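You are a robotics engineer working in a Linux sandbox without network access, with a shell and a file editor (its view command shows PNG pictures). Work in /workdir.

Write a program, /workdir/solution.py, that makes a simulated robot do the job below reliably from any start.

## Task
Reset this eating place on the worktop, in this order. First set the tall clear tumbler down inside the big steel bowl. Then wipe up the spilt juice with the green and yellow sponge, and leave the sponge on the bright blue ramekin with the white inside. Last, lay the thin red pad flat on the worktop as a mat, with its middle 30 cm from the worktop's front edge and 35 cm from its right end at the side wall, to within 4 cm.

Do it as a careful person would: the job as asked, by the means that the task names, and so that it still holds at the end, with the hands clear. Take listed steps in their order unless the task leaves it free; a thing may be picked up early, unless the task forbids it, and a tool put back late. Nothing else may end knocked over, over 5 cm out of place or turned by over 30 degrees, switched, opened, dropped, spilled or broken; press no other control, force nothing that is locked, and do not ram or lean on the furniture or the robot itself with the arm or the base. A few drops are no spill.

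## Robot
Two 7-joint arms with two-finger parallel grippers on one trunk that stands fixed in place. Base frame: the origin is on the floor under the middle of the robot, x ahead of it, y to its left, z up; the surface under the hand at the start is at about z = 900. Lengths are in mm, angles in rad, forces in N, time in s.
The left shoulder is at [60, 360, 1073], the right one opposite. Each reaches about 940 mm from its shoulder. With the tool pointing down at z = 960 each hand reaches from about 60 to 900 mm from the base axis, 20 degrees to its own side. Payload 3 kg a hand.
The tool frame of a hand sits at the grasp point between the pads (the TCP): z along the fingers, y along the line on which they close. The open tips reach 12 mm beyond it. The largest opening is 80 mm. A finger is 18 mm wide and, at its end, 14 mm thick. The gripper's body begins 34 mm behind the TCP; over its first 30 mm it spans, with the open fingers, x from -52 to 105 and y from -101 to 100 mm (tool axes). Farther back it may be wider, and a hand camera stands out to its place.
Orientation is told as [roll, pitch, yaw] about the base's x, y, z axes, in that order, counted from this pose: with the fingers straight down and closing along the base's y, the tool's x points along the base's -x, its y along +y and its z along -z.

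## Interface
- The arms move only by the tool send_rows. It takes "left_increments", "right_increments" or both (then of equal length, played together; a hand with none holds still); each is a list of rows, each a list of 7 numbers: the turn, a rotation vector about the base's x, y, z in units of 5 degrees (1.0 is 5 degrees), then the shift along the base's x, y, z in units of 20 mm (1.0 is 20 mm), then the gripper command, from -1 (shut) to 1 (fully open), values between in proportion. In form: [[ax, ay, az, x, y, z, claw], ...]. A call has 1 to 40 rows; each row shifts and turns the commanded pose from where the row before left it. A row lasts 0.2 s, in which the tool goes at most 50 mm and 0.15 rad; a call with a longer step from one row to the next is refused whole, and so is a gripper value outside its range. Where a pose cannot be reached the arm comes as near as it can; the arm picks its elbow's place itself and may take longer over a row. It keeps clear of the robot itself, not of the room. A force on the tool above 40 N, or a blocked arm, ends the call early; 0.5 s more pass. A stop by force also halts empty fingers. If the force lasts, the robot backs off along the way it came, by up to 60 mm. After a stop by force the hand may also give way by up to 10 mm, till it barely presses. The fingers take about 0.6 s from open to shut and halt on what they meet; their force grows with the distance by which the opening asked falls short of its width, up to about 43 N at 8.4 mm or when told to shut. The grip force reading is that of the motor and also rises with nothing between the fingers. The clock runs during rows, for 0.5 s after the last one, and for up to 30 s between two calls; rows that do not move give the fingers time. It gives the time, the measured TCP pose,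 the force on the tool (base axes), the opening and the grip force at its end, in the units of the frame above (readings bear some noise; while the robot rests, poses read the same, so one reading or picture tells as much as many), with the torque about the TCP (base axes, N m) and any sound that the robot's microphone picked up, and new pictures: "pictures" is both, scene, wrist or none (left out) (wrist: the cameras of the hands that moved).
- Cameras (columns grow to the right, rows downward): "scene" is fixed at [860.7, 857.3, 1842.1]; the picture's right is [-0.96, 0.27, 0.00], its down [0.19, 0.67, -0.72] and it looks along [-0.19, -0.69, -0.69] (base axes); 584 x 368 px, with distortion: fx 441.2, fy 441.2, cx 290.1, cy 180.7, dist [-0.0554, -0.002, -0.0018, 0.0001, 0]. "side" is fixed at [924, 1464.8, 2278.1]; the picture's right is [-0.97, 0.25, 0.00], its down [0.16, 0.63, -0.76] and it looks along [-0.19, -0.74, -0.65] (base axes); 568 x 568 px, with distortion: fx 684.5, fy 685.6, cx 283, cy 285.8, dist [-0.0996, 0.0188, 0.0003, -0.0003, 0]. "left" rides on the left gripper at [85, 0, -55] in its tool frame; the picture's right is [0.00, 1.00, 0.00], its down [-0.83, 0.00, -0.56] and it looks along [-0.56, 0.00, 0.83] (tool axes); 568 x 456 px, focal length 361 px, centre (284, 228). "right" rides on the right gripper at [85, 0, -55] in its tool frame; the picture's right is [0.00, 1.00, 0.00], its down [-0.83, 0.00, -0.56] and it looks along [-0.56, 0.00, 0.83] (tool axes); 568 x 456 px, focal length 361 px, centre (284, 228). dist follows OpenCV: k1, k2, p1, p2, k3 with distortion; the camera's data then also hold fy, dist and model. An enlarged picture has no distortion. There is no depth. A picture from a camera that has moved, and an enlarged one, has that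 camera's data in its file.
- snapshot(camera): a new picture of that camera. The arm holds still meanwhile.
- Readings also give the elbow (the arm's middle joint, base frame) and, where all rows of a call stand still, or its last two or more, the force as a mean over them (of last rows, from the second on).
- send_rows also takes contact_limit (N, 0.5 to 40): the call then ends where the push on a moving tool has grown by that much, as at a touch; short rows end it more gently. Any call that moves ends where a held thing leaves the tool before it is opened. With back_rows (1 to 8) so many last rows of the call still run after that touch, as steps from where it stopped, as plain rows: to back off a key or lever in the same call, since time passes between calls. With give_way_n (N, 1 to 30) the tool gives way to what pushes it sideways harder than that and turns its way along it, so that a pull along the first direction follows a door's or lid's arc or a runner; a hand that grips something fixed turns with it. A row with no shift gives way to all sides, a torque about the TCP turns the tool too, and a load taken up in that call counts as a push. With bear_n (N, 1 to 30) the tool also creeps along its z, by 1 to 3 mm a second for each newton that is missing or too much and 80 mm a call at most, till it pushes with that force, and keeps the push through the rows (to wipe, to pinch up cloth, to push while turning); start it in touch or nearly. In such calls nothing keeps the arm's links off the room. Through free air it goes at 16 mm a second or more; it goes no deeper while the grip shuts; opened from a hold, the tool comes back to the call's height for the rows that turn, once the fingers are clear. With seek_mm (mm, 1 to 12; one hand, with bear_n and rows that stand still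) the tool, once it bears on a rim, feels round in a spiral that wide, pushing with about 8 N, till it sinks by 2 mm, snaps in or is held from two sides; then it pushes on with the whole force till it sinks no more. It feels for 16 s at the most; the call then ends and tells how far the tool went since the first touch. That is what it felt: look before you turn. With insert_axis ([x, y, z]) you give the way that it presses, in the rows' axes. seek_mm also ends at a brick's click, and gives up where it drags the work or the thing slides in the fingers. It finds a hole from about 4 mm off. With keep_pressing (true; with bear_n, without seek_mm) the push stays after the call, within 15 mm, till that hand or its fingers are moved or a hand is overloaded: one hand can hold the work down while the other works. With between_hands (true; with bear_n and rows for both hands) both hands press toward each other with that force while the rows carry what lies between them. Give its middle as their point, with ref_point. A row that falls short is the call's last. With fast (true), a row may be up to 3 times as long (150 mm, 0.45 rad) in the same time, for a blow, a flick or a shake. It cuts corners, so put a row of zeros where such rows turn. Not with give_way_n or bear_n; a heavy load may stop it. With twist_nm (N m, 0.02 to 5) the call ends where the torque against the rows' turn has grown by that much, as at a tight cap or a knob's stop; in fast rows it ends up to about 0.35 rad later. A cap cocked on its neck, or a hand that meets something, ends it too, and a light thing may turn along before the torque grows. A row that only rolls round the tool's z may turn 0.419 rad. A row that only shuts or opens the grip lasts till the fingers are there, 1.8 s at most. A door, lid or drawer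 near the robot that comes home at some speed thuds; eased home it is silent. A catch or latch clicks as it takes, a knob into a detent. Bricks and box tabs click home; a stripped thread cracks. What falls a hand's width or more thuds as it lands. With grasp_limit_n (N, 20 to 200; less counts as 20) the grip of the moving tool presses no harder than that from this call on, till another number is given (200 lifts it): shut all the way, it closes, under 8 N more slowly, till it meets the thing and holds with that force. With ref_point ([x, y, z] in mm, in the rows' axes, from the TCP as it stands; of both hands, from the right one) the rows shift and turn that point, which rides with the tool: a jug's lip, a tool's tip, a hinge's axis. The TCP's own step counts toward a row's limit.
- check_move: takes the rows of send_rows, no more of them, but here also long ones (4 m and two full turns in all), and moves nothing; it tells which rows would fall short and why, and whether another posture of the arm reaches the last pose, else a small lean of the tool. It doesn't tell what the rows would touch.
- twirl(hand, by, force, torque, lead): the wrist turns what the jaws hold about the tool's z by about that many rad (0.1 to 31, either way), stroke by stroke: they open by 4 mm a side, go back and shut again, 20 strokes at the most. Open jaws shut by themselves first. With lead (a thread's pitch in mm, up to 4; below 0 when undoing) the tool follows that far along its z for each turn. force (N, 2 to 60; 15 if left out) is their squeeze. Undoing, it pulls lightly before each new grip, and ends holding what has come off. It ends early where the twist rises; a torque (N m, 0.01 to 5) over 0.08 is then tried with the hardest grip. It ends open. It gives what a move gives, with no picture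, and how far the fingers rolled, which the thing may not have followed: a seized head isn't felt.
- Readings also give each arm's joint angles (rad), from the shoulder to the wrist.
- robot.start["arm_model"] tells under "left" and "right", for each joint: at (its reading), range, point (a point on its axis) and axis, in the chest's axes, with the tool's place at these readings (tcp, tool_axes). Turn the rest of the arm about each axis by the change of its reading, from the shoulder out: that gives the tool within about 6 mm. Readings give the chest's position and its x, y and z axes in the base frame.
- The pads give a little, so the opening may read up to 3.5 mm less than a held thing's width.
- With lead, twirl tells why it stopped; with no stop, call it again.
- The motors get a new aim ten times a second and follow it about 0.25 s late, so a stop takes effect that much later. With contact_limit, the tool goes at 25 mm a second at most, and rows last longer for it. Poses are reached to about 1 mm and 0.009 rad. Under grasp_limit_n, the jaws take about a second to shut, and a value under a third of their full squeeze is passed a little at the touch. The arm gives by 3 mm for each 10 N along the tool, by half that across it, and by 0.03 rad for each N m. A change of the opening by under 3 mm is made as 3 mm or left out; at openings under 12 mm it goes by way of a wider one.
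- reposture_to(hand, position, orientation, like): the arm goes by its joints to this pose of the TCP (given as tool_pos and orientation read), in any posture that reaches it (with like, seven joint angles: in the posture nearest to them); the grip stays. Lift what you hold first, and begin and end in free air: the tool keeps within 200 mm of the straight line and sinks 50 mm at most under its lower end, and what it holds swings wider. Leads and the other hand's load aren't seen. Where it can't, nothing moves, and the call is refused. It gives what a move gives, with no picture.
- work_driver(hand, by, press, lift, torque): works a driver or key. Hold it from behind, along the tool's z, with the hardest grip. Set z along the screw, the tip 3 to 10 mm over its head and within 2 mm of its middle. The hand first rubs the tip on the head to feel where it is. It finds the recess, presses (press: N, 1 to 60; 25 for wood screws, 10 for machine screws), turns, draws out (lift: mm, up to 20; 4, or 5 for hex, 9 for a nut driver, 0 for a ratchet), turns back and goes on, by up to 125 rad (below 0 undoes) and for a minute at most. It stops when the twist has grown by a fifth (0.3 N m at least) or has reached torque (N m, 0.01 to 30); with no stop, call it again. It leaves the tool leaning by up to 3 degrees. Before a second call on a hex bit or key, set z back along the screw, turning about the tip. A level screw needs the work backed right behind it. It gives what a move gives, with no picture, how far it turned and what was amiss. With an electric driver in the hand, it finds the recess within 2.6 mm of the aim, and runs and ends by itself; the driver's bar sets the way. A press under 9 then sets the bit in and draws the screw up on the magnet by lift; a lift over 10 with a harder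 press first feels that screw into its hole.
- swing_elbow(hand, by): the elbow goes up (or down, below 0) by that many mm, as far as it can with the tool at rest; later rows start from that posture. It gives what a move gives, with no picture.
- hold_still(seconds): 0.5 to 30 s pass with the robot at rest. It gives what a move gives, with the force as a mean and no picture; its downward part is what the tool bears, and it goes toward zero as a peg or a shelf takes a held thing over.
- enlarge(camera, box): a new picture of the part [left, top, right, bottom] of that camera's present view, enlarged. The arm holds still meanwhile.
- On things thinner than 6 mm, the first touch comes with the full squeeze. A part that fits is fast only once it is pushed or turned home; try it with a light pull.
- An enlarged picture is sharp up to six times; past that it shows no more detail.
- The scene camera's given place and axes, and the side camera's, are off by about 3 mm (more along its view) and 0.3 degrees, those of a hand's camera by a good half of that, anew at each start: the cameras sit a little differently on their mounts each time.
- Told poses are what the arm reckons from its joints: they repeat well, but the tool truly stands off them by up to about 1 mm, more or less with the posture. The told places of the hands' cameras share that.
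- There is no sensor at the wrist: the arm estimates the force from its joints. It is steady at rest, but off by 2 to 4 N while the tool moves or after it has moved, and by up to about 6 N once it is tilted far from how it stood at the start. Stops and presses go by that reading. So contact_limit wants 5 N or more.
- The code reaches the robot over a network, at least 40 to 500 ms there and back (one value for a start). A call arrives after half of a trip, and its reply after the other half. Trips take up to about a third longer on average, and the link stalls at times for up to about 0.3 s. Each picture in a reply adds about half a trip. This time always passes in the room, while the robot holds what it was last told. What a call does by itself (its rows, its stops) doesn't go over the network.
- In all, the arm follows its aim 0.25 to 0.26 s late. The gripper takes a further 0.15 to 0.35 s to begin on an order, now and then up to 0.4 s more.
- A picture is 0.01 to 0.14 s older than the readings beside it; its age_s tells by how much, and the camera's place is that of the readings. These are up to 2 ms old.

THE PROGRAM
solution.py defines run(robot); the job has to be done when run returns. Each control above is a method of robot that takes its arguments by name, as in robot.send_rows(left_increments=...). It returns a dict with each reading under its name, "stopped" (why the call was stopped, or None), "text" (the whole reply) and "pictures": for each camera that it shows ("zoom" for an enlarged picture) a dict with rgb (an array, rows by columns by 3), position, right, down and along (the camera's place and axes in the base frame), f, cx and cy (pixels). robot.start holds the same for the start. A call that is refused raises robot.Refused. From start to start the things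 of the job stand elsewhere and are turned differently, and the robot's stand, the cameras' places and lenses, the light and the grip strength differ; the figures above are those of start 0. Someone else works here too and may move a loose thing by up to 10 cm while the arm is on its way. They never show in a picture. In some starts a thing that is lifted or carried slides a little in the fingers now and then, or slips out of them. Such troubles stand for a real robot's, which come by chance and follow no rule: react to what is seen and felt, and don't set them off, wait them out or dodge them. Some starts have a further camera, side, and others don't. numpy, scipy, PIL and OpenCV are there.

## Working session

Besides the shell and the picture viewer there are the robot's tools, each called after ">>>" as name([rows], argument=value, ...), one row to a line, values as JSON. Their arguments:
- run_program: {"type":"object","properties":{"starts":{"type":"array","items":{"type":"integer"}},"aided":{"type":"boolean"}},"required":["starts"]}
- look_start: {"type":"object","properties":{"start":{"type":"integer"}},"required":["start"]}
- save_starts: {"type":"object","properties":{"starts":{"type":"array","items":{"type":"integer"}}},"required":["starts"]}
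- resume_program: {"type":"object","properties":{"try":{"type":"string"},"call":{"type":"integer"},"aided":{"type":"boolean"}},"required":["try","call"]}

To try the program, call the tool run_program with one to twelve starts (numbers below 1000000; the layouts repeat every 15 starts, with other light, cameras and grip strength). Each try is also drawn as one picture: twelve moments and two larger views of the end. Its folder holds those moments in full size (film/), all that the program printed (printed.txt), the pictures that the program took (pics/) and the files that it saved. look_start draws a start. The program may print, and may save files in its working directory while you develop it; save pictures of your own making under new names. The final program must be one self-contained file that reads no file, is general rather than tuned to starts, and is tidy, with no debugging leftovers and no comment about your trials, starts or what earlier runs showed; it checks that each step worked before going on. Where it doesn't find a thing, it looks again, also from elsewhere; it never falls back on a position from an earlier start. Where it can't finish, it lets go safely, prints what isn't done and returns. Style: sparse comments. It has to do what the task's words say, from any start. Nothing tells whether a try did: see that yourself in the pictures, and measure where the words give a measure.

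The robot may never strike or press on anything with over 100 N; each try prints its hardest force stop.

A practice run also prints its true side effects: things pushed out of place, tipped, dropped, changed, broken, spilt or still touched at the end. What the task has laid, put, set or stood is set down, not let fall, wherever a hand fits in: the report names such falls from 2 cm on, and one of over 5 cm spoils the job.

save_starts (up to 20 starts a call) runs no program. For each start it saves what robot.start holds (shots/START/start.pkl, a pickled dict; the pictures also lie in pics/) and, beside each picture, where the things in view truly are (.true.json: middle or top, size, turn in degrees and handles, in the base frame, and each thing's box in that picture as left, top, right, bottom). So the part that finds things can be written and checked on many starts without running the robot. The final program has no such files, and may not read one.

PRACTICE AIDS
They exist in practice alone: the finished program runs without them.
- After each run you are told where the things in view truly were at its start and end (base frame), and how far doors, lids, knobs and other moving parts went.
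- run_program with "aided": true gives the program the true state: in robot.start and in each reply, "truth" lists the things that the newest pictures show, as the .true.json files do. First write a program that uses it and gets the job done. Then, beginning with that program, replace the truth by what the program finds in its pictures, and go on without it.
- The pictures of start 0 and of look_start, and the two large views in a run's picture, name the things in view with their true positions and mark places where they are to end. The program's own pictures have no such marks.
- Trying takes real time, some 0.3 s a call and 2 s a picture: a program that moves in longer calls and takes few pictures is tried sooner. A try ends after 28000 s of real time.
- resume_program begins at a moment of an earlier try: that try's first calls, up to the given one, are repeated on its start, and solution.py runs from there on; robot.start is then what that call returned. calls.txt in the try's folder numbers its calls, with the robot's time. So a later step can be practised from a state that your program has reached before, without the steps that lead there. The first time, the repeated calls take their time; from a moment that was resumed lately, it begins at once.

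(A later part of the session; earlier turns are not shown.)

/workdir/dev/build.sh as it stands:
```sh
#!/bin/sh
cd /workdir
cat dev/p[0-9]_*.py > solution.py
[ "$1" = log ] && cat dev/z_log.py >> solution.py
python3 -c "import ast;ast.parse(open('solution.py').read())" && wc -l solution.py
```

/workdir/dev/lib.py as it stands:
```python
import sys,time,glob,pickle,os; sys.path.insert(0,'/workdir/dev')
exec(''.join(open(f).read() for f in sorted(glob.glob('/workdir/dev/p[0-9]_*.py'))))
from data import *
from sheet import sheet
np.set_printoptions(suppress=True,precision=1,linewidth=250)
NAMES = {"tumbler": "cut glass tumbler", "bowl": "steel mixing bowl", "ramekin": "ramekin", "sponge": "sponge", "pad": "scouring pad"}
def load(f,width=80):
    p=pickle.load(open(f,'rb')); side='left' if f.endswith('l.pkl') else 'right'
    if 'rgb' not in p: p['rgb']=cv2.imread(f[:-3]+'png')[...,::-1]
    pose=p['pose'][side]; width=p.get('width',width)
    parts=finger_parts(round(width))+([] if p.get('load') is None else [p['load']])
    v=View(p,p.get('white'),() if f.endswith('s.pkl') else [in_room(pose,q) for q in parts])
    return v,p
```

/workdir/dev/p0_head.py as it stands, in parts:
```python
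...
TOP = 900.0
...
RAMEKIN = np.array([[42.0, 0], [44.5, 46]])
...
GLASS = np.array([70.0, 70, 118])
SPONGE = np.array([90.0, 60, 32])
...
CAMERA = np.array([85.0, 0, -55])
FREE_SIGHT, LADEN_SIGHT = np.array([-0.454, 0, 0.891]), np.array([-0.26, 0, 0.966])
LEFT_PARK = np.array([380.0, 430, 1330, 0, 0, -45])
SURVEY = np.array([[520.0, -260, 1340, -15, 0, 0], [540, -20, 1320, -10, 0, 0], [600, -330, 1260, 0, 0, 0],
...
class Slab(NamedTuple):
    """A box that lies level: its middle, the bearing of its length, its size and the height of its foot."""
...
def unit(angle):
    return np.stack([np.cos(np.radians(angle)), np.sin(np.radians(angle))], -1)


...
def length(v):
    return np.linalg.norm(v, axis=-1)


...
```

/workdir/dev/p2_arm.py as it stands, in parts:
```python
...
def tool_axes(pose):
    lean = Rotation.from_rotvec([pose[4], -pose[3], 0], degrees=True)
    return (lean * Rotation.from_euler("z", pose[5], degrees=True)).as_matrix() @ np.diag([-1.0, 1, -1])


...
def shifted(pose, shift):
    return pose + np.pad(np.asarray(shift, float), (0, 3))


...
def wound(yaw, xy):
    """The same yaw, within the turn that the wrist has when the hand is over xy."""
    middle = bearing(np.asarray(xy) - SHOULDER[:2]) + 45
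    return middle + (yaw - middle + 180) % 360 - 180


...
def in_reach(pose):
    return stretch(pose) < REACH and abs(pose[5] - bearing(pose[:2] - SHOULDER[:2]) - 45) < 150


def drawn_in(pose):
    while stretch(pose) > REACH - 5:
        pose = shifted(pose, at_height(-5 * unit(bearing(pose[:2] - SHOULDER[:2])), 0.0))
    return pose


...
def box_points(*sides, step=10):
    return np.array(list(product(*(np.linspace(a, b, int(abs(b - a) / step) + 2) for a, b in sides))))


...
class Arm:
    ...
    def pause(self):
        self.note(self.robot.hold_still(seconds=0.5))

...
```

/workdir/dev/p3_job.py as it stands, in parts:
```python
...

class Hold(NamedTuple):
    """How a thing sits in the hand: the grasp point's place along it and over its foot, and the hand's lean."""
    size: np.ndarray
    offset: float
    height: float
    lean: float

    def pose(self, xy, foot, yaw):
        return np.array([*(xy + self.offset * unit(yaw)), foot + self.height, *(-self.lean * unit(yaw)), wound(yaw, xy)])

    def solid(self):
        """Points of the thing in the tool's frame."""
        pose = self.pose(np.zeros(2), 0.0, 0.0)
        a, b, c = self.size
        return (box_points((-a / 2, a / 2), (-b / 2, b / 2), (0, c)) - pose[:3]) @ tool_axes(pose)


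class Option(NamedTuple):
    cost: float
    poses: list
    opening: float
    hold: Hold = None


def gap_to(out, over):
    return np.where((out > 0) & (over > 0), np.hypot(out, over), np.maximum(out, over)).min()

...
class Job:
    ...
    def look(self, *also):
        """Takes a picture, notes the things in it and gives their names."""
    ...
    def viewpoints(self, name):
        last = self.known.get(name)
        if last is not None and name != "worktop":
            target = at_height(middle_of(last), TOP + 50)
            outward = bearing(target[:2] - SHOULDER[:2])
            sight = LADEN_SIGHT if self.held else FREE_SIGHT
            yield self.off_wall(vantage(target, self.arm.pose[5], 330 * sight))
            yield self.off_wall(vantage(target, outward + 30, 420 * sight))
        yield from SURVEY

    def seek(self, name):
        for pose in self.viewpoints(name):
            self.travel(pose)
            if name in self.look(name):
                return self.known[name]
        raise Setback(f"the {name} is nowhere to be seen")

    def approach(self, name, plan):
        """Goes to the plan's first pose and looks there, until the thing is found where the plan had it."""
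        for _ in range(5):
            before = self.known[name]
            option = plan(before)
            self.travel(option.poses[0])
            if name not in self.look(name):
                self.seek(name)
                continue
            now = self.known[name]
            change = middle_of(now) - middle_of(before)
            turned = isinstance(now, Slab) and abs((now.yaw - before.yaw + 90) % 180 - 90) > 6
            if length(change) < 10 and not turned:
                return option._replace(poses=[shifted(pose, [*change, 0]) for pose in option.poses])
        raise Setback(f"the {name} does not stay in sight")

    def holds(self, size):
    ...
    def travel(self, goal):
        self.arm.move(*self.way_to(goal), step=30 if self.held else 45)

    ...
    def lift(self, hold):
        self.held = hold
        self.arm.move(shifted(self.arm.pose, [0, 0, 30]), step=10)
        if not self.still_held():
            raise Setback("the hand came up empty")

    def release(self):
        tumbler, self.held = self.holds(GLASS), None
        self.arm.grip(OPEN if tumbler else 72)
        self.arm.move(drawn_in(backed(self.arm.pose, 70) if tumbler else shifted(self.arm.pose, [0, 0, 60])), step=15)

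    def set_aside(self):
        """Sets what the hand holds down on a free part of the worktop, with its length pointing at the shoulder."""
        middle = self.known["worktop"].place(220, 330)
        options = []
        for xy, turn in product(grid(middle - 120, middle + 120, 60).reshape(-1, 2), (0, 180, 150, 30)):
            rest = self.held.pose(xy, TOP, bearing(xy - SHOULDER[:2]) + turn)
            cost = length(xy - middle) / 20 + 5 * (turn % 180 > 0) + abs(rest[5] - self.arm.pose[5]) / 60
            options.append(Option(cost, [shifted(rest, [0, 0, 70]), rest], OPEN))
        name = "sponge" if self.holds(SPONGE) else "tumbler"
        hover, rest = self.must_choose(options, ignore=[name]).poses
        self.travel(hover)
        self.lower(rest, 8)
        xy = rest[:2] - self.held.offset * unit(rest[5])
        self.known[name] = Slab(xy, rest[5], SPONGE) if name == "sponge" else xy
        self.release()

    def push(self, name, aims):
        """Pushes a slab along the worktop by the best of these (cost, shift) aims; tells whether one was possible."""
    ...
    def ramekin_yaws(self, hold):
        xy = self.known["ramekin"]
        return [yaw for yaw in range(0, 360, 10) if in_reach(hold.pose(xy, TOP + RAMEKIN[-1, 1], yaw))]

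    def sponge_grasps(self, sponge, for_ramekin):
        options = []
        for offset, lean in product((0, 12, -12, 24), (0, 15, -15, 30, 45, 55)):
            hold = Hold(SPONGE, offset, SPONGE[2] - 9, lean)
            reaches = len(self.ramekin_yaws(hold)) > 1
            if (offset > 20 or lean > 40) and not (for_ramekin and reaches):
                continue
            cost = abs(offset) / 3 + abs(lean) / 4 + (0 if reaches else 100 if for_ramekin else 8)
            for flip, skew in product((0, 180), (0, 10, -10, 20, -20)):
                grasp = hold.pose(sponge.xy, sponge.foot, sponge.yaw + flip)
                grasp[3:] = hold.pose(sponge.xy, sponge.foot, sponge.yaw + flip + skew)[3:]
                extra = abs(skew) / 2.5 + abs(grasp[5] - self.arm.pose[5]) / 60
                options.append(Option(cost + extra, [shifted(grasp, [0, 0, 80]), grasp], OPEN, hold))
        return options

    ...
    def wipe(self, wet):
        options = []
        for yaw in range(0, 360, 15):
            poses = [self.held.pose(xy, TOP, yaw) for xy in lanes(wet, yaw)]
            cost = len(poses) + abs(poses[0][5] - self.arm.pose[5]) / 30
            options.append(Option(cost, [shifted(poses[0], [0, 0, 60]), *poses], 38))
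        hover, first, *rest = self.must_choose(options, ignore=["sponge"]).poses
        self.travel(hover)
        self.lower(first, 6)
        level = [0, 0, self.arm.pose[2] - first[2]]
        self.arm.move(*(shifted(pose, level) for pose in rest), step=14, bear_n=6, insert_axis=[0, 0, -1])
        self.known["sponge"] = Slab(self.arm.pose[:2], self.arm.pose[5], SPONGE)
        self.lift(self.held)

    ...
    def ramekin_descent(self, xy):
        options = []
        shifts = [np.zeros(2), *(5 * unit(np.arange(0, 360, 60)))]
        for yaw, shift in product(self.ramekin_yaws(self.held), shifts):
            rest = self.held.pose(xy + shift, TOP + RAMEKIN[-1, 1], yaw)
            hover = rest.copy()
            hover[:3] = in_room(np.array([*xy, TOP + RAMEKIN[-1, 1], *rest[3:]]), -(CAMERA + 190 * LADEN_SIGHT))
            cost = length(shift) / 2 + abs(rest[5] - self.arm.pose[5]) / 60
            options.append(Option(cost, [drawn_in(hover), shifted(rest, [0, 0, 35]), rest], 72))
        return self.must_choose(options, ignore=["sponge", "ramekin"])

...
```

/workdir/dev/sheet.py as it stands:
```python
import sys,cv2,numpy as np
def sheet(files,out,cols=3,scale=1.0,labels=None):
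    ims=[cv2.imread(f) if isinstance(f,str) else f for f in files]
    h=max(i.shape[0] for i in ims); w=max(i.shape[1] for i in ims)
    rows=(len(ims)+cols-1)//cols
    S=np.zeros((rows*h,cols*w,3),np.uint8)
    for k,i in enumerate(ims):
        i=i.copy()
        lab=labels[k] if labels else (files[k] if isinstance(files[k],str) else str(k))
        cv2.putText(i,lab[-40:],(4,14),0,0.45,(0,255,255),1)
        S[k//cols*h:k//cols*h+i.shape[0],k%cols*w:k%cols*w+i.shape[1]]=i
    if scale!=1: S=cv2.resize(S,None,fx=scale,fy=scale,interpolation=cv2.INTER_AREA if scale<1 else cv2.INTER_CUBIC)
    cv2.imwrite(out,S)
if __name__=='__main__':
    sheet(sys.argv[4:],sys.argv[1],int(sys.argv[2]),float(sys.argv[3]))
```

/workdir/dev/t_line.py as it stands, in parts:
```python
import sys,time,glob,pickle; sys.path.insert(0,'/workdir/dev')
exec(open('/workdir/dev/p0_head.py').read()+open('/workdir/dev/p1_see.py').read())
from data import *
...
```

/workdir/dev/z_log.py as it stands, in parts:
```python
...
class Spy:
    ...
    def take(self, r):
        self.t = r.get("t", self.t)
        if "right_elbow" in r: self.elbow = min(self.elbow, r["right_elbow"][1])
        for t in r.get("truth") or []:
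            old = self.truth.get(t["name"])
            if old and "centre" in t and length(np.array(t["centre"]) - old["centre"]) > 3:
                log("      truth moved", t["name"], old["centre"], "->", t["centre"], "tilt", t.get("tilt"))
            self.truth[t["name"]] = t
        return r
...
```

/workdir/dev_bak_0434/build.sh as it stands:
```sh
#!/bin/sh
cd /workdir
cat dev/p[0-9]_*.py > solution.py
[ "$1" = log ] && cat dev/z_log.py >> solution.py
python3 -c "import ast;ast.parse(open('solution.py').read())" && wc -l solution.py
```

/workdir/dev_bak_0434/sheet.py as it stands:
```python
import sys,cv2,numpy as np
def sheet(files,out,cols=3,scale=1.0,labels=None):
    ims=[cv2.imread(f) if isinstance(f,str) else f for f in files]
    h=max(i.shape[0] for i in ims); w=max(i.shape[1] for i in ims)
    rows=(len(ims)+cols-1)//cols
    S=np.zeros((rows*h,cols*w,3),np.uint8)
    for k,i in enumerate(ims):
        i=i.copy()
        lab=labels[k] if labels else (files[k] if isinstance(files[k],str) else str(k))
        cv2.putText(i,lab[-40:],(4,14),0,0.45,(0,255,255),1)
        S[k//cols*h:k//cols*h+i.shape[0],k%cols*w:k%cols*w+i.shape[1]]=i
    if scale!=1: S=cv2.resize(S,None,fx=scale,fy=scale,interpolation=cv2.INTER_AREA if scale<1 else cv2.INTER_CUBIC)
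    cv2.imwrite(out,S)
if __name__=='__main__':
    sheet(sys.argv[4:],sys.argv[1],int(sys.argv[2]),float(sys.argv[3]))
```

View /workdir/runs/011_start8/film.png

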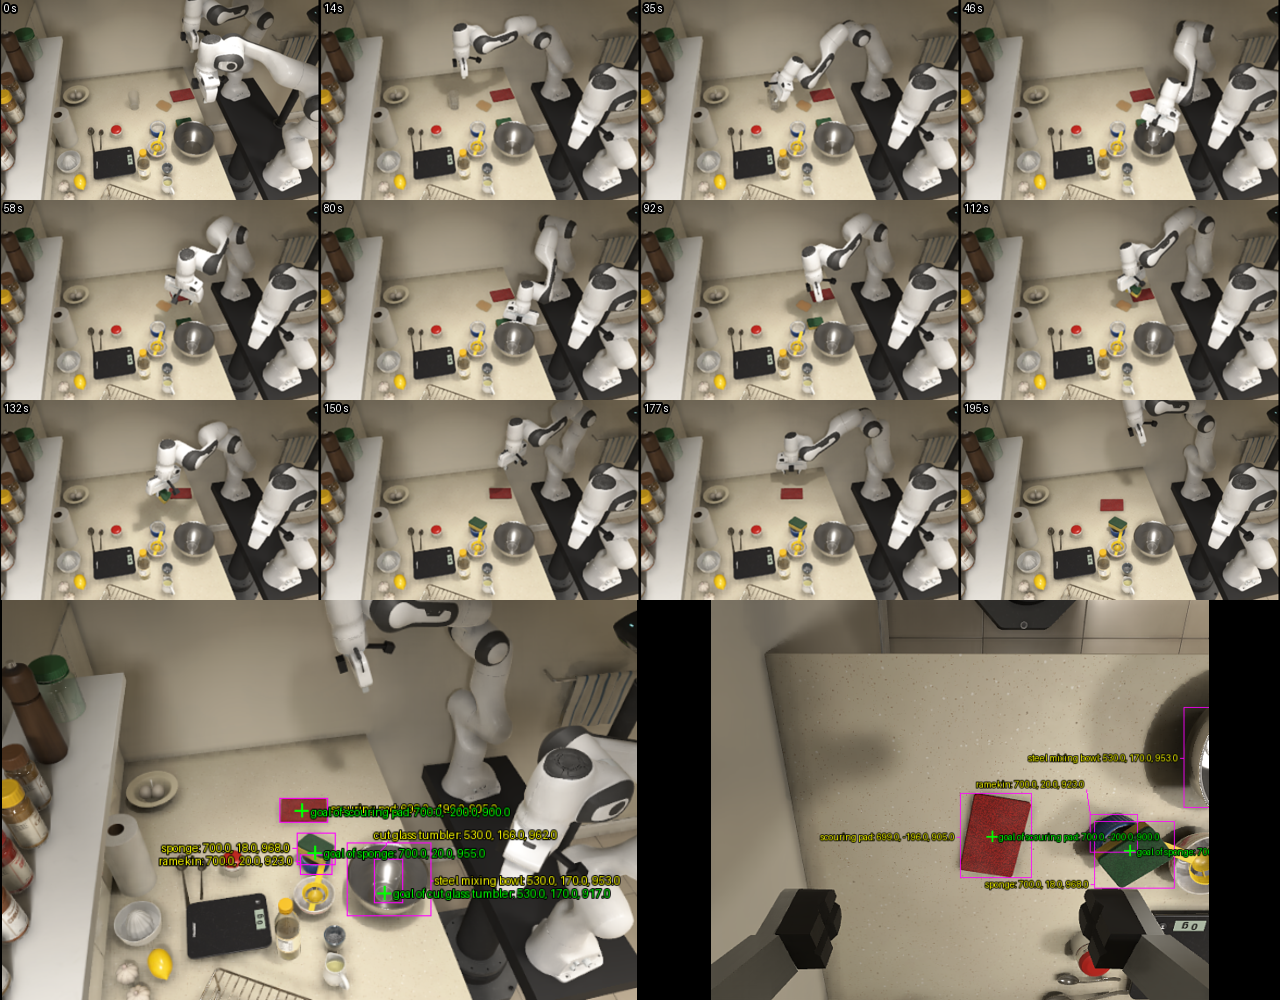

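```bash
cd /workdir; ls runs/011_start8/*.png | tr '\n' ' '; cut -c1-200 runs/011_start13/log.txt | grep -v "^ *[0-9]* check\|truth moved egg" | sed -n '/== wipe/,$p' | head -130
```

```text
runs/011_start8/film.png runs/011_start8/v01.png runs/011_start8/v02.png runs/011_start8/v03.png runs/011_start8/v04.png runs/011_start8/v05.png runs/011_start8/v06.png runs/011_start8/v07l.png runs/011_start8/v08.png runs/011_start8/v09.png runs/011_start8/v10.png runs/011_start8/v11.png runs/011_start8/v12.png runs/011_start8/v13.png runs/011_start8/v14.png runs/011_start8/v15.png runs/011_start8/v16.png runs/011_start8/v17.png runs/011_start8/v18.png runs/011_start8/v19.png runs/011_start8/v20.png runs/011_start8/v21.png runs/011_start8/v22.png == wipe up the juice
 34 t=60.2 r rows 9 {} [634.4, 8.6, 1188.8] [   0.   -0. -134.] F [-1.0, -0.2, -1.4] w 80.2 gf 0.0 el [236.9, -248.8, 1323.9]  
 35 picture v09
      look ('sponge',) pad[0.7 2.7] sponge[-0.2  1.1] 0.6s
      choose 120 (np.float64(10.9), array([589.8, -35.9, 923. ,   0. ,   0. ,  51.2]), 80.0, (0, np.float64(23.0), 0), 'gap', np.float64(37.9)) 0.0s
      choose 120 (np.float64(10.9), array([589.8, -35.9, 923. ,   0. ,   0. ,  51.2]), 80.0, (0, np.float64(23.0), 0), 'gap', np.float64(37.9)) 0.0s
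 38 t=64.9 r rows 14 {} [612.1, -13.9, 1167.7] [  0.  -0. 138.] F [-0.6, 0.4, -0.3] w 80.2 gf 0.0 el [202.8, -264.0, 1349.9]  
 39 t=68.3 r rows 14 {} [588.3, -36.5, 1074.2] [-0.  0. 51.] F [-1.1, 0.2, -1.2] w 80.2 gf 0.1 el [179.0, -271.0, 1364.1]  
 40 t=69.4 r rows 2 {} [590.1, -36.2, 1003.0] [ 0.  0. 51.] F [-0.7, -1.5, -0.8] w 80.2 gf 0.1 el [194.0, -256.9, 1352.1]  
 41 picture v10
      look ('sponge',) sponge[ 0.6 -0.1] 0.7s
 42 t=71.5 r rows 3 {} [591.2, -36.8, 944.2] [ 0.  0. 51.] F [-0.3, -0.9, 0.0] w 80.2 gf 0.1 el [211.0, -243.0, 1338.1]  
 43 t=73.4 r rows 6 {'contact_limit': 5} [590.7, -36.3, 923.3] [ 0.  0. 51.] F [-0.3, -0.2, -1.3] w 80.2 gf 0.0 el [216.9, -238.1, 1332.1]  
 44 t=75.7 r rows 1 {} [590.9, -36.8, 923.8] [ 0. -0. 51.] F [-0.2, -0.2, 0.4] w 38.8 gf 8.1 el [216.9, -238.9, 1333.0]  
 45 t=77.1 r rows 4 {} [591.0, -36.6, 953.9] [ 0. -0. 51.] F [0.0, 0.3, -2.1] w 38.8 gf 7.6 el [207.0, -248.0, 1341.9]  
      truth moved sponge [591.0, -37.0, 917.0] -> [590.0, -37.0, 945.0] tilt None
 46 still F [-0.1, 0.4, -1.9] w 38.8 gf 7.3
 47 t=81.7 r rows 14 {} [678.8, -132.2, 1190.9] [ 0.  0. 51.] F [-1.1, 0.7, -1.5] w 38.8 gf 7.1 el [225.2, -277.0, 1342.8]  
      truth moved sponge [590.0, -37.0, 944.0] -> [679.0, -133.0, 1182.0] tilt None
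 48 t=83.2 r rows 4 {} [722.6, -180.0, 1212.5] [ 0.  0. 51.] F [-0.8, 0.1, -1.2] w 38.8 gf 7.5 el [267.9, -280.9, 1311.9]  
      truth moved sponge [679.0, -133.0, 1182.0] -> [722.0, -181.0, 1203.0] tilt None
 49 picture v11
      look () bowl[-6.7 -0.3] 0.6s
      juice 1525 [ 723.9 -181.2]
      choose 24 (np.float64(8.8), array([ 671. , -170.3,  923. ,   -0. ,    0. ,  135. ]), 38, None, 'gap', np.float64(23.3)) 0.1s
 51 t=87.7 r rows 14 {} [770.8, -193.5, 1146.6] [  0.   0. 135.] F [0.0, -0.2, -0.5] w 38.8 gf 7.3 el [310.2, -294.1, 1272.9]  
      truth moved sponge [722.0, -180.0, 1203.0] -> [771.0, -194.0, 1137.0] tilt None
 52 t=89.6 r rows 6 {} [776.2, -191.2, 982.7] [ -0.   0. 135.] F [-0.1, -0.4, -0.4] w 38.8 gf 7.8 el [312.0, -286.0, 1268.0]  
      truth moved sponge [771.0, -194.0, 1137.0] -> [777.0, -191.0, 973.0] tilt None
 53 t=90.8 r rows 2 {} [775.2, -191.3, 944.9] [  0.   0. 135.] F [-0.4, -0.7, -1.2] w 38.8 gf 7.5 el [318.9, -284.1, 1257.1]  
      truth moved sponge [777.0, -191.0, 973.0] -> [776.0, -192.0, 935.0] tilt None
 54 t=93.0 r rows 7 {'contact_limit': 5} [776.4, -191.3, 923.1] [  0.  -0. 135.] F [0.1, 0.1, 1.0] w 38.8 gf 8.1 el [324.1, -284.0, 1248.9] stopped in row 7 (right hand): the force on the tool changed
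      truth moved sponge [776.0, -192.0, 935.0] -> [777.0, -192.0, 916.0] tilt None
 55 t=99.0 r rows 27 {'bear_n': 6, 'insert_axis': [0, 0, -1]} [671.9, -171.9, 918.3] [ -0.   0. 135.] F [2.4, -2.5, 6.2] w 38.8 gf 7.8 el [259.2, -290.1, 1322.0]  
      truth moved sponge [777.0, -192.0, 916.0] -> [674.0, -173.0, 916.0] tilt None
 56 t=100.5 r rows 4 {} [670.5, -170.8, 944.6] [  0.   0. 135.] F [-0.6, -0.9, -1.1] w 38.8 gf 7.2 el [250.0, -294.0, 1330.0]  
      truth moved sponge [674.0, -173.0, 916.0] -> [671.0, -171.0, 936.0] tilt None
 57 still F [-0.5, -0.8, -1.0] w 38.8 gf 7.6
 58 t=104.9 r rows 13 {} [724.0, -180.3, 1213.5] [  0.   0. 135.] F [0.1, -0.4, -1.9] w 38.8 gf 7.1 el [273.8, -299.1, 1312.0]  
      truth moved sponge [671.0, -171.0, 935.0] -> [725.0, -181.0, 1204.0] tilt None
 59 picture v12
      look () ramekin[2.  2.7] pad[ 1.6 -0.8] 0.7s
      juice 0 
== leave the sponge on the ramekin
 60 t=108.3 r rows 9 {} [803.8, -70.1, 1178.9] [-28.  12. 132.] F [-1.4, -0.9, 1.1] w 38.8 gf 7.1 el [268.1, -272.9, 1309.1]  
      truth moved sponge [725.0, -181.0, 1204.0] -> [809.0, -69.0, 1171.0] tilt None
 61 picture v13
      look ('ramekin',) ramekin[1.7 1.4] 0.6s
      choose 100 (np.float64(3.9), array([ 780.1, -216. ,  923. ,   -0. ,   -0. ,  191.3]), 80.0, None, 'gap', np.float64(59.0)) 0.0s
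 63 t=112.9 r rows 14 {} [775.0, -217.0, 1144.7] [   0.    0. -169.] F [0.4, -0.5, -1.1] w 38.8 gf 7.8 el [310.9, -313.2, 1276.0]  
      truth moved sponge [809.0, -69.0, 1171.0] -> [776.0, -217.0, 1136.0] tilt None
 64 t=114.8 r rows 6 {} [780.9, -215.3, 994.6] [   0.    0. -169.] F [-0.5, 0.4, -1.2] w 38.8 gf 7.6 el [316.8, -316.1, 1270.2]  
      truth moved sponge [776.0, -217.0, 1136.0] -> [782.0, -215.0, 985.0] tilt None
 65 t=116.0 r rows 3 {} [779.9, -216.4, 943.8] [   0.    0. -169.] F [-0.2, 0.2, -0.4] w 38.8 gf 7.5 el [324.0, -311.9, 1259.0]  
      truth moved sponge [782.0, -215.0, 985.0] -> [781.0, -216.0, 935.0] tilt None
 66 t=118.6 r rows 8 {'contact_limit': 5} [780.1, -215.6, 921.6] [   0.    0. -169.] F [-1.0, -0.2, 1.8] w 38.8 gf 8.2 el [328.9, -311.2, 1252.2] stopped in row 8 (right hand): the force on the tool c
      truth moved sponge [781.0, -216.0, 935.0] -> [781.0, -216.0, 916.0] tilt None
 67 t=119.8 r rows 1 {} [779.7, -215.7, 920.3] [   0.    0. -169.] F [-1.0, 0.8, -0.6] w 71.8 gf 0.1 el [328.9, -311.2, 1252.2]  
 68 t=121.5 r rows 5 {} [779.2, -216.1, 980.1] [   0.    0. -169.] F [0.1, -0.4, -1.3] w 71.8 gf 0.0 el [317.0, -314.0, 1270.0]  
 69 t=123.8 r rows 8 {} [794.0, -212.6, 1197.8] [   0.   12. -169.] F [-1.1, -0.3, -1.1] w 79.8 gf 0.1 el [293.0, -319.0, 1297.9]  
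 70 picture v14
      look ('sponge',) pad[0.8 0.5] sponge[0.6 0.5] 0.6s
      choose 150 (np.float64(19.3), array([ 758.2, -219.6,  923. ,   44. ,    9.5,  192.2]), 80.0, (24, np.float64(23.0), 45), 'gap', np.float64(20.1)) 0.0s
      choose 150 (np.float64(19.3), array([ 758.2, -219.6,  923. ,   44. ,    9.5,  192.2]), 80.0, (24, np.float64(23.0), 45), 'gap', np.float64(20.1)) 0.0s
 73 t=128.0 r rows 12 {} [758.1, -220.1, 1002.7] [  -0.   45. -167.] F [-2.6, -1.4, 1.6] w 79.8 gf 0.1 el [255.0, -327.9, 1333.0]  
 74 picture v15
      look ('sponge',) sponge[-0.6  0.4] 0.7s
 75 t=130.2 r rows 3 {} [757.2, -220.2, 945.5] [  -0.   45. -168.] F [-2.1, -1.8, 2.7] w 79.8 gf 0.1 el [283.0, -320.8, 1309.0]  
 76 t=132.0 r rows 6 {'contact_limit': 5} [757.0, -219.8, 922.3] [   0.   45. -167.] F [-2.6, -0.3, 3.0] w 79.8 gf 0.0 el [294.1, -316.2, 1297.0]  
 77 t=134.3 r rows 1 {} [757.0, -219.0, 922.6] [   1.   45. -167.] F [-2.6, -0.1, 4.5] w 36.5 gf 8.3 el [294.1, -316.2, 1297.0]  
 78 t=134.7 r rows 4 {} [757.0, -219.0, 923.0] [   1.   45. -167.] F [-2.5, -0.4, 4.3] w 36.5 gf 8.2 el [293.0, -316.0, 1297.1] stopped in row 1 (right hand): the held thing left the tool; the command
!! stopped in row 1 (right hand): the held thing left the tool; the commanded pose is now the measured one
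 79 still F [-2.4, -0.3, 3.8] w 39.1 gf 7.1
 80 t=138.9 r rows 12 {} [757.3, -219.4, 1145.0] [   1.   45. -167.] F [-2.1, 0.0, 0.6] w 39.1 gf 6.9 el [192.9, -335.0, 1370.0]  
      truth moved sponge [781.0, -214.0, 917.0] -> [781.0, -214.0, 1136.0] tilt None
== leave the sponge on the ramekin
 81 t=141.4 r rows 9 {} [804.2, -70.9, 1177.7] [  -5.   30. -169.] F [-1.5, -1.4, 1.2] w 39.1 gf 6.5 el [272.8, -285.2, 1309.1]  
      truth moved sponge [781.0, -214.0, 1136.0] -> [825.0, -65.0, 1163.0] tilt None
 82 picture v16
      look ('ramekin',)  0.5s
 83 t=145.6 r rows 14 {} [791.6, -84.5, 1225.7] [-26.   0. 112.] F [-1.1, -0.3, 0.4] w 39.1 gf 6.5 el [265.1, -272.0, 1310.9]  
      truth moved sponge [825.0, -65.0, 1163.0] -> [805.0, -91.0, 1204.0] tilt None
 84 t=148.2 r rows 10 {} [780.3, -93.9, 1262.4] [-12. -21.  53.] F [-1.0, 0.0, -1.3] w 39.1 gf 7.6 el [266.2, -266.0, 1308.1]  
      truth moved sponge [805.0, -91.0, 1204.0] -> [782.0, -99.0, 1237.0] tilt None
 85 picture v17
      look ('ramekin',) ramekin[0.6 0.7] 0.6s
      choose 28 (np.float64(2.1), array([901.6, -24.3, 969. ,  45. ,  -0. , 180. ]), 72, None, 'gap', np.float64(9.9)) 0.1s
 87 t=152.8 r rows 14 {} [797.4, -54.4, 1195.5] [-32.  16. 120.] F [-1.9, -1.4, 1.3] w 39.1 gf 6.8 el [254.0, -260.1, 1316.0]  
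      truth moved sponge [782.0, -99.0, 1237.0] -> [816.0, -63.0, 1179.0] tilt None
 88 t=156.4 r rows 14 {} [808.9, -23.3, 1011.6] [  -0.   45. -180.] F [-2.0, -0.5, 1.9] w 39.1 gf 6.3 el [287.1, -227.9, 1266.9]  
      truth moved sponge [816.0, -63.0, 1179.0] -> [834.0, -23.0, 1003.0] tilt None
 89 picture v18
      look ('ramekin',)  0.7s
 90 t=160.0 r rows 10 {} [803.6, -72.8, 1178.0] [-12.  28. 177.] F [-0.6, -1.1, 0.2] w 39.1 gf 6.5 el [272.1, -286.9, 1310.0]  
      truth moved sponge [834.0, -24.0, 1002.0] -> [825.0, -69.0, 1163.0] tilt None
 91 picture v19
      look ('ramekin',)  0.7s
 92 t=164.4 r rows 14 {} [789.3, -83.7, 1226.4] [-26.  -2. 107.] F [-1.4, -0.1, -0.6] w 39.1 gf 6.4 el [265.2, -277.7, 1314.0]  
      truth moved sponge [825.0, -69.0, 1163.0] -> [802.0, -91.0, 1205.0] tilt None
 93 t=167.1 r rows 10 {} [779.2, -95.0, 1261.7] [-13. -21.  54.] F [-1.0, -0.7, -1.0] w 39.1 gf 6.8 el [265.1, -273.1, 1311.0]  
      truth moved sponge [802.0, -91.0, 1205.0] -> [781.0, -100.0, 1236.0] tilt None
 94 picture v20
      look ('ramekin',) ramekin[0.5 0.4] 0.8s
      choose 28 (np.float64(4.6), array([904. , -28.9, 969. ,  45. ,  -0. , 180. ]), 72, None, 'gap', np.float64(12.2)) 0.2s
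 96 t=171.8 r rows 14 {} [795.9, -53.7, 1195.2] [-32.  16. 120.] F [-2.1, -1.3, 1.3] w 39.1 gf 7.3 el [253.9, -263.9, 1316.9]  
      truth moved sponge [781.0, -100.0, 1236.0] -> [815.0, -62.0, 1179.0] tilt None
 97 t=175.3 r rows 14 {} [809.3, -24.5, 1011.3] [   0.   45. -179.] F [-2.4, -2.1, 0.7] w 39.1 gf 6.8 el [289.1, -232.0, 1267.2]  
      truth moved sponge [815.0, -62.0, 1179.0] -> [834.0, -25.0, 1003.0] tilt None
 98 picture v21
      look ('ramekin',)  0.7s
 99 t=178.8 r rows 10 {} [803.2, -72.2, 1178.6] [-12.  28. 177.] F [-0.9, -0.5, 0.3] w 39.1 gf 6.9 el [275.1, -291.7, 1309.0]  
      truth moved sponge [834.0, -24.0, 1002.0] -> [825.0, -69.0, 1163.0] tilt None
100 picture v22
      look ('ramekin',)  0.7s
101 t=183.4 r rows 14 {} [788.6, -85.2, 1226.5] [-26.  -2. 107.] F [-0.9, -1.0, -0.2] w 39.1 gf 7.1 el [264.9, -283.1, 1314.7]  
      truth moved sponge [824.0, -68.0, 1163.0] -> [802.0, -93.0, 1205.0] tilt None
102 t=186.0 r rows 10 {} [778.8, -95.0, 1262.5] [-13. -21.  54.] F [-1.2, -0.8, -0.8] w 39.1 gf 6.2 el [266.1, -276.9, 1313.0]  
      truth moved sponge [802.0, -93.0, 1205.0] -> [781.0, -100.0, 1236.0] tilt None
103 picture v23
      look ('ramekin',) ramekin[0.7 0.1] 0.6s
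      choose 28 (np.float64(4.6), array([904.2, -29.3, 969. ,  45. ,  -0. , 180. ]), 72, None, 'gap', np.float64(12.6)) 0.1s
105 t=190.6 r rows 14 {} [796.5, -55.1, 1194.7] [-32.  16. 120.] F [-2.2, -0.5, 1.4] w 39.1 gf 6.9 el [256.0, -268.2, 1316.9]  
      truth moved sponge [781.0, -100.0, 1236.0] -> [816.0, -63.0, 1178.0] tilt None
106 t=194.0 r rows 14 {} [810.0, -24.8, 1012.2] [ -0.  45. 180.] F [-2.2, -0.2, 1.5] w 39.1 gf 6.6 el [292.1, -236.8, 1268.1]  
      truth moved sponge [816.0, -63.0, 1178.0] -> [835.0, -25.0, 1004.0] tilt None
107 picture v24
      look ('ramekin',)  0.6s
108 t=197.6 r rows 10 {} [803.5, -72.9, 1178.7] [-12.  28. 177.] F [-0.4, 0.2, 1.2] w 39.1 gf 6.0 el [277.1, -296.2, 1309.0]  
      truth moved sponge [835.0, -25.0, 1003.0] -> [825.0, -69.0, 1163.0] tilt None
109 picture v25
```

```bash
cd /workdir; cut -c1-200 runs/011_start2/log.txt | grep -v "truth moved egg" | sed -n '/== leave/,/== lay/p'; grep -n "picture" runs/011_start8/log.txt | tail -9
```

```text
== leave the sponge on the ramekin
 60 t=106.8 r rows 9 {} [704.2, -10.3, 1208.0] [ -0. -12.  30.] F [-0.8, -0.4, 0.3] w 39.2 gf 7.2 el [260.1, -271.1, 1315.1]  
      truth moved sponge [669.0, -184.0, 1206.0] -> [705.0, -9.0, 1200.0] tilt None
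 61 picture v13
      look ('ramekin',) ramekin[ 1. -3.] 0.7s
      choose 210 None 0.0s
!! there is no clear way for the hand
 62 still F [-0.7, -0.4, 0.1] w 39.2 gf 7.9
 63 t=109.8 r rows 1 {} [703.9, -10.9, 1208.4] [ -0. -12.  30.] F [-0.8, -0.4, 0.1] w 39.2 gf 7.6 el [260.0, -272.1, 1315.0]  
== leave the sponge on the ramekin
 64 t=110.6 r rows 1 {} [702.4, -9.6, 1207.8] [ -1. -12.  30.] F [-0.2, -1.1, 0.2] w 39.2 gf 7.4 el [260.1, -271.0, 1314.9]  
 65 picture v14
      look ('ramekin',) ramekin[ 0.5 -2.8] 0.6s
      choose 210 None 0.0s
!! there is no clear way for the hand
 66 still F [-0.2, -1.0, 0.3] w 39.2 gf 7.3
 67 t=113.5 r rows 1 {} [702.5, -9.5, 1207.8] [ -1. -12.  30.] F [-0.2, -0.9, 0.3] w 39.2 gf 7.3 el [260.1, -271.0, 1314.9]  
== leave the sponge on the ramekin
 68 t=114.4 r rows 1 {} [701.7, -9.4, 1207.4] [ -0. -12.  30.] F [0.4, -0.7, -0.9] w 39.2 gf 7.3 el [257.9, -271.9, 1317.0]  
 69 picture v15
      look ('ramekin',) ramekin[ 0.6 -3.2] 0.8s
 70 check 7 every row is in reach
      choose 210 (np.float64(2.7), array([748.1,  12.5, 969. ,   0. ,   0. ,  40. ]), 72, None, 'gap', np.float64(15.0)) 0.3s
 71 t=118.3 r rows 9 {} [721.6, 8.0, 1075.2] [-0.  0. 40.] F [-1.2, 0.4, 0.2] w 39.2 gf 8.1 el [313.0, -238.9, 1240.9]  
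      truth moved sponge [702.0, -9.0, 1200.0] -> [721.0, 8.0, 1068.0] tilt None
 72 picture v16
      look ('ramekin',) ramekin[ 1.4 -2.4] 0.7s
 73 t=120.6 r rows 4 {} [748.6, 13.6, 1002.9] [ 0. -0. 40.] F [-1.4, 0.9, 0.8] w 39.2 gf 7.5 el [332.9, -229.0, 1193.9]  
      truth moved sponge [721.0, 8.0, 1067.0] -> [748.0, 13.0, 995.0] tilt None
 74 t=121.7 r rows 1 {} [748.8, 12.9, 992.7] [ 0. -0. 40.] F [0.0, 0.1, 0.0] w 39.2 gf 7.8 el [333.0, -229.9, 1196.2]  
      truth moved sponge [748.0, 13.0, 995.0] -> [748.0, 13.0, 985.0] tilt None
 75 t=123.8 r rows 7 {'contact_limit': 5} [748.8, 13.8, 964.8] [-0.  0. 40.] F [-1.3, -0.2, 3.1] w 39.3 gf 7.7 el [335.0, -230.0, 1191.0]  
      truth moved sponge [748.0, 13.0, 985.0] -> [748.0, 14.0, 961.0] tilt None
 76 t=125.0 r rows 1 {} [749.0, 13.9, 963.4] [-0.  0. 40.] F [-0.6, -0.1, 1.5] w 72.3 gf 0.0 el [335.0, -230.0, 1191.0]  
 77 t=126.7 r rows 5 {} [735.9, 6.3, 1023.3] [-0.  0. 40.] F [-0.2, 0.4, -0.7] w 72.3 gf 0.1 el [321.9, -238.1, 1225.0]  
 78 t=128.6 r rows 6 {} [680.1, -35.4, 1182.3] [-1. -6. 40.] F [-0.6, -0.3, 1.0] w 72.3 gf 0.0 el [247.9, -281.9, 1328.1]  
 79 picture v17
      look ('sponge',) sponge[ 0.4 -2.5] 0.7s
== lay the pad in its place
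119: 70 picture v14
125: 72 picture v15
131: 75 picture v16
145: 82 picture v17
149: 84 picture v18
154: 87 picture v19
165: 95 picture v20
171: 99 picture v21
180:106 picture v22
```

```bash
cd /workdir/runs; python3 ../dev/sheet.py /tmp/a.png 3 1 011_start8/v15.png 011_start8/v16.png 011_start8/v17.png 011_start13/v16.png 011_start13/v17.png 011_start13/v18.png 011_start2/v13.png 011_start2/v16.png 011_start2/v17.png
```

```text
(no output)
```

View /tmp/a.png

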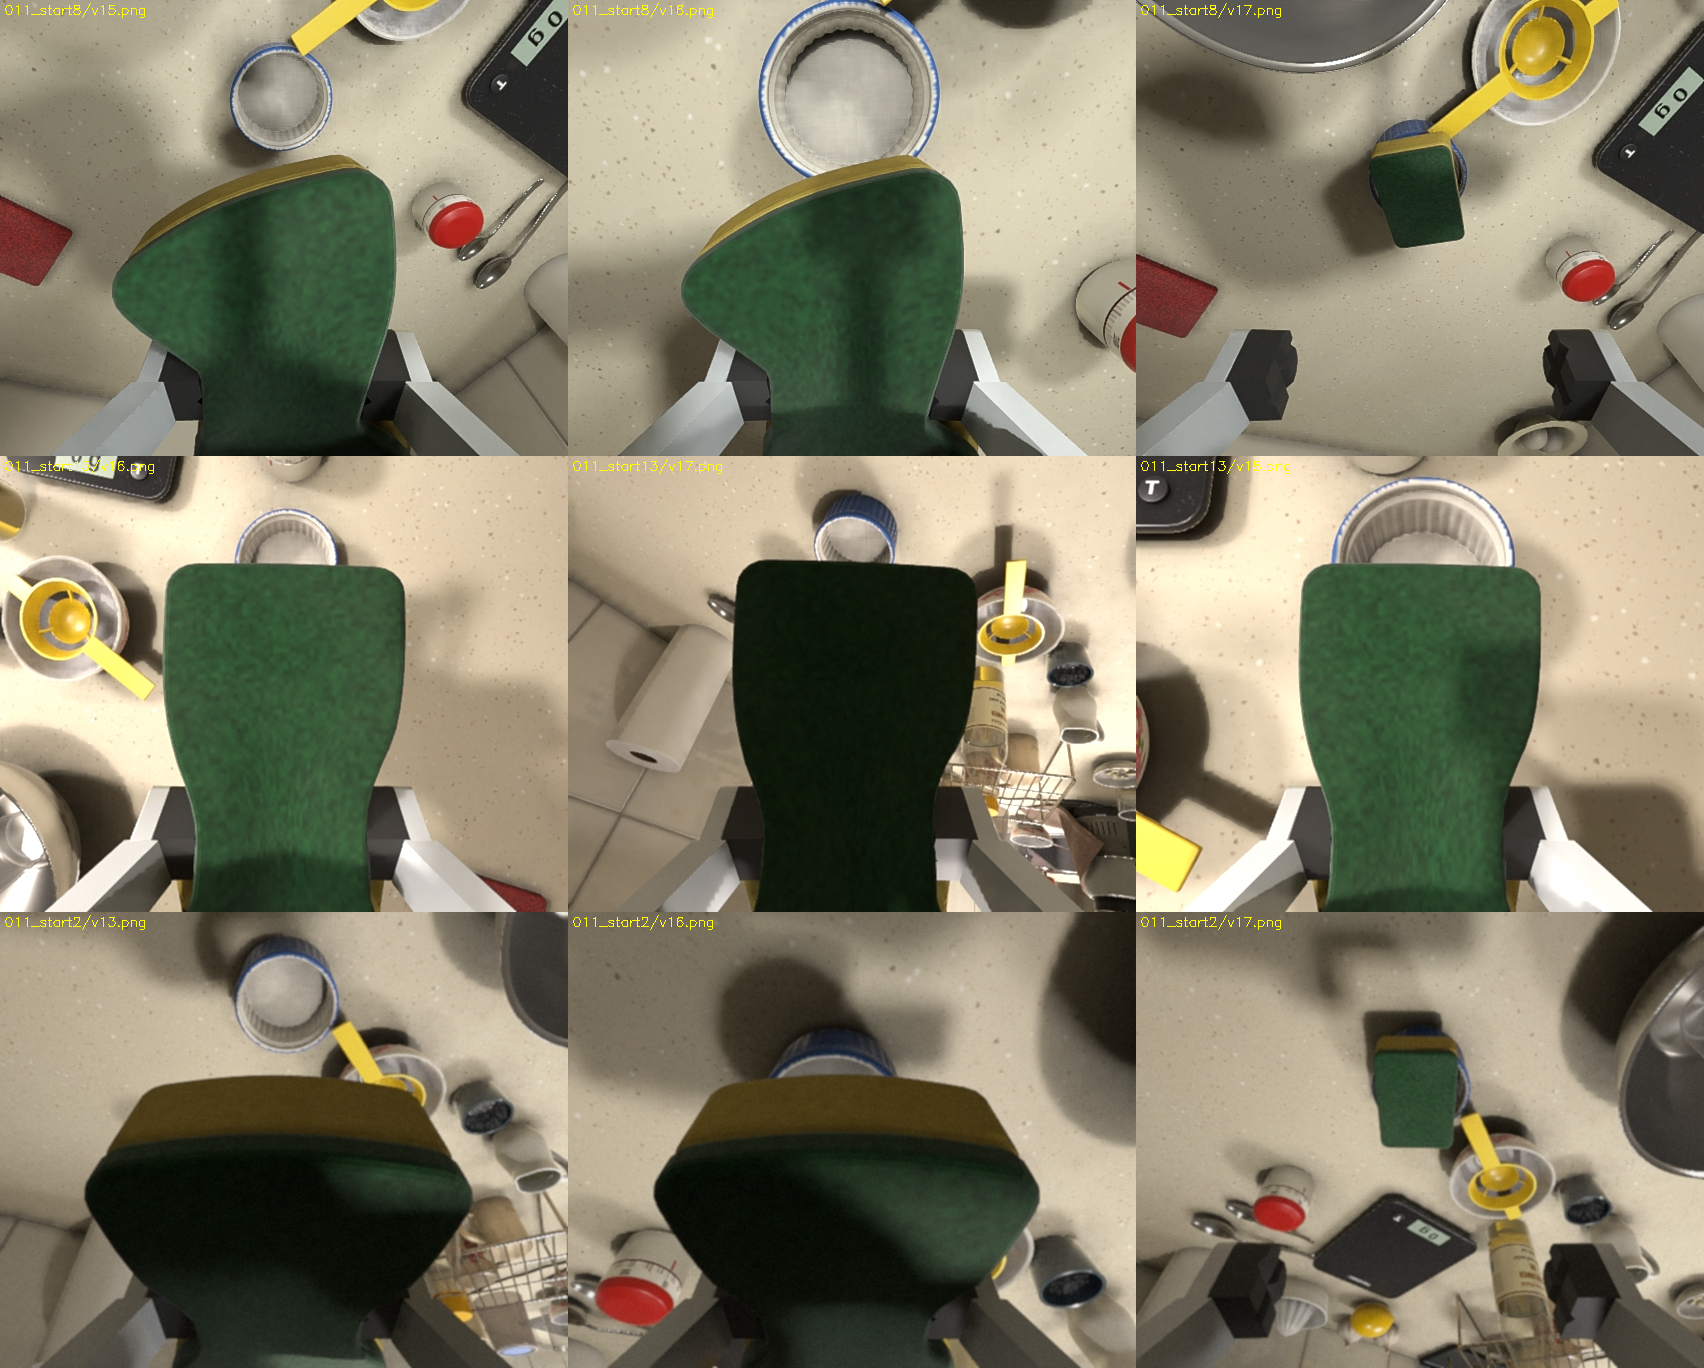

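```bash
cd /workdir; cat > dev/edit.py <<'EOF'
H, S, A, J, Z = ("/workdir/dev/"+n for n in ("p0_head.py", "p1_see.py", "p2_arm.py", "p3_job.py", "z_log.py"))
def sub(path, old, new):
    s = open(path).read()
    assert s.count(old) == 1, (path, old, s.count(old))
    open(path, "w").write(s.replace(old, new))
def between(path, a, b, new):
    s = open(path).read()
    i = s.index(a); j = s.index(b, i)
    open(path, "w").write(s[:i] + new + s[j:])
EOF
cd dev; python3 - <<'EOF'
from edit import *
sub(H, "FREE_SIGHT, LADEN_SIGHT = np.array([-0.454, 0, 0.891]), np.array([-0.26, 0, 0.966])\n", "SIGHTS = np.array([[-0.454, 0, 0.891], [-0.26, 0, 0.966], [-0.213, -0.449, 0.868]])\n")
between(J, "class Hold(NamedTuple):", "class Option(", '''class Hold(NamedTuple):
    """How a thing sits in the hand: the grasp point's place along it and over its foot, and the hand's lean and skew."""
    size: np.ndarray
    offset: float
    height: float
    lean: float
    skew: float = 0.0

    def pose(self, xy, foot, yaw):
        lean = -self.lean * unit(yaw + self.skew)
        return np.array([*(xy + self.offset * unit(yaw)), foot + self.height, *lean, wound(yaw + self.skew, xy)])

    def solid(self):
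        """Points of the thing in the tool's frame."""
        pose = self.pose(np.zeros(2), 0.0, 0.0)
        a, b, c = self.size
        return (box_points((-a / 2, a / 2), (-b / 2, b / 2), (0, c)) - pose[:3]) @ tool_axes(pose)

    def sight(self):
        """A line of sight of the hand's camera that passes the thing."""
        rays = self.solid() - CAMERA
        rays /= length(rays)[:, None]
        return next((sight for sight in SIGHTS if (rays @ sight).max() < np.cos(np.radians(7))), SIGHTS[-1])


''')
sub(J, "sight = LADEN_SIGHT if self.held else FREE_SIGHT", "sight = self.held.sight() if self.held else SIGHTS[0]")
sub(J, "190 * LADEN_SIGHT", "200 * sight")
sub(J, '''        shifts = [np.zeros(2), *(5 * unit(np.arange(0, 360, 60)))]
''', '''        shifts, sight = [np.zeros(2), *(5 * unit(np.arange(0, 360, 60)))], self.held.sight()
''')
sub(J, "[drawn_in(hover), shifted(rest, [0, 0, 35]), rest]", "[drawn_in(hover), drawn_in(shifted(rest, [0, 0, 35])), rest]")
sub(J, '''        xy = self.known["ramekin"]
        return [yaw for yaw in range(0, 360, 10) if in_reach(hold.pose(xy, TOP + RAMEKIN[-1, 1], yaw))]
''', '''        xy = self.known["ramekin"]
        return [yaw for yaw in range(0, 360, 10) if in_reach(hold.pose(xy, TOP + RAMEKIN[-1, 1] + 30, yaw))]
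''')
sub(J, '''                grasp = hold.pose(sponge.xy, sponge.foot, sponge.yaw + flip)
                grasp[3:] = hold.pose(sponge.xy, sponge.foot, sponge.yaw + flip + skew)[3:]
''', '''                hold = hold._replace(skew=skew)
                grasp = hold.pose(sponge.xy, sponge.foot, sponge.yaw + flip)
''')
sub(J, '''        xy = rest[:2] - self.held.offset * unit(rest[5])
        self.known[name] = Slab(xy, rest[5], SPONGE) if name == "sponge" else xy
''', '''        self.known[name] = self.held.slab(rest) if name == "sponge" else self.held.slab(rest).xy
''')
sub(J, '''    def solid(self):
        """Points of the thing in the tool's frame."""''', '''    def slab(self, pose):
        yaw = pose[5] - self.skew
        return Slab(pose[:2] - self.offset * unit(yaw), yaw, self.size, pose[2] - self.height)

    def solid(self):
        """Points of the thing in the tool's frame."""''')
sub(J, '''self.known["sponge"] = Slab(self.arm.pose[:2], self.arm.pose[5], SPONGE)''', '''self.known["sponge"] = self.held.slab(rest[-1])''')
sub(J, '''        self.release()
        self.known["sponge"] = Slab(self.known["ramekin"], rest[5], SPONGE, TOP + RAMEKIN[-1, 1])
''', '''        self.known["sponge"] = self.held.slab(rest)
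        self.release()
''')
sub(J, '''            if name not in self.look(name):
                self.seek(name)
                continue
            now = self.known[name]
''', '''            seen = name in self.look(name)
            now = self.known[name] if seen else self.seek(name)
''')
sub(J, '''            if length(change) < 10 and not turned:
''', '''            if length(change) < 10 and not turned:
                if not seen:
                    self.travel(option.poses[0])
''')
sub(J, '''        self.held = hold
        self.arm.move''', '''        self.held = hold
        self.arm.pause()
        self.arm.move''')
sub(Z, '''if old and "centre" in t''', '''if old and t["name"] != "egg" and "centre" in t''')
EOF
python3 - <<'EOF'
from lib import *
for offset, lean in product((0, 12, -12, 24), (0, 15, -15, 30, 45, 55)):
    h=Hold(SPONGE,offset,23,lean); rays=h.solid()-CAMERA; rays/=length(rays)[:,None]
    print(offset,lean,np.degrees(np.arccos((rays@SIGHTS.T).max(0))), h.sight())
h=Hold(GLASS,2,106,35);rays=h.solid()-CAMERA; rays/=length(rays)[:,None];print(np.degrees(np.arccos((rays@SIGHTS.T).max(0))))
EOF
```

```text
0 0 [ 2.8 12.3 14.5] [-0.3  0.   1. ]
0 15 [ 2.7 13.2 16.7] [-0.3  0.   1. ]
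0 -15 [ 3.6 13.7 14.2] [-0.3  0.   1. ]
0 30 [ 4.2 15.6 16.8] [-0.3  0.   1. ]
0 45 [ 4.1 15.3 17.5] [-0.3  0.   1. ]
0 55 [ 4.6 15.9 18.8] [-0.3  0.   1. ]
12 0 [3.2 5.3 8.6] [-0.2 -0.4  0.9]
12 15 [2.5 6.5 9.8] [-0.2 -0.4  0.9]
12 -15 [3.4 6.8 6.9] [-0.2 -0.4  0.9]
12 30 [ 3.   7.7 10.2] [-0.3  0.   1. ]
12 45 [ 2.1  8.5 12.9] [-0.3  0.   1. ]
12 55 [ 2.2 10.  15. ] [-0.3  0.   1. ]
-12 0 [ 7.2 18.7 20.4] [-0.5  0.   0.9]
-12 15 [ 7.9 19.6 22. ] [-0.5  0.   0.9]
-12 -15 [ 8.  19.6 20.2] [-0.5  0.   0.9]
-12 30 [ 9.8 21.6 24.1] [-0.5  0.   0.9]
-12 45 [10.9 22.6 23.4] [-0.5  0.   0.9]
-12 55 [10.7 22.4 23.7] [-0.5  0.   0.9]
24 0 [3.3 3.5 1.2] [-0.2 -0.4  0.9]
24 15 [3.  2.1 2. ] [-0.2 -0.4  0.9]
24 -15 [4.  4.3 1.4] [-0.2 -0.4  0.9]
24 30 [2.2 2.2 7. ] [-0.2 -0.4  0.9]
24 45 [ 2.   2.7 10.6] [-0.2 -0.4  0.9]
24 55 [ 1.8  4.9 13. ] [-0.2 -0.4  0.9]
[ 8.3 20.2 20.2]
```

```bash
cd /workdir; sed -i 's/np.cos(np.radians(7))), SIGHTS/np.cos(np.radians(10))), SIGHTS/' dev/p3_job.py; sh dev/build.sh log
```

```text
1143 solution.py
```

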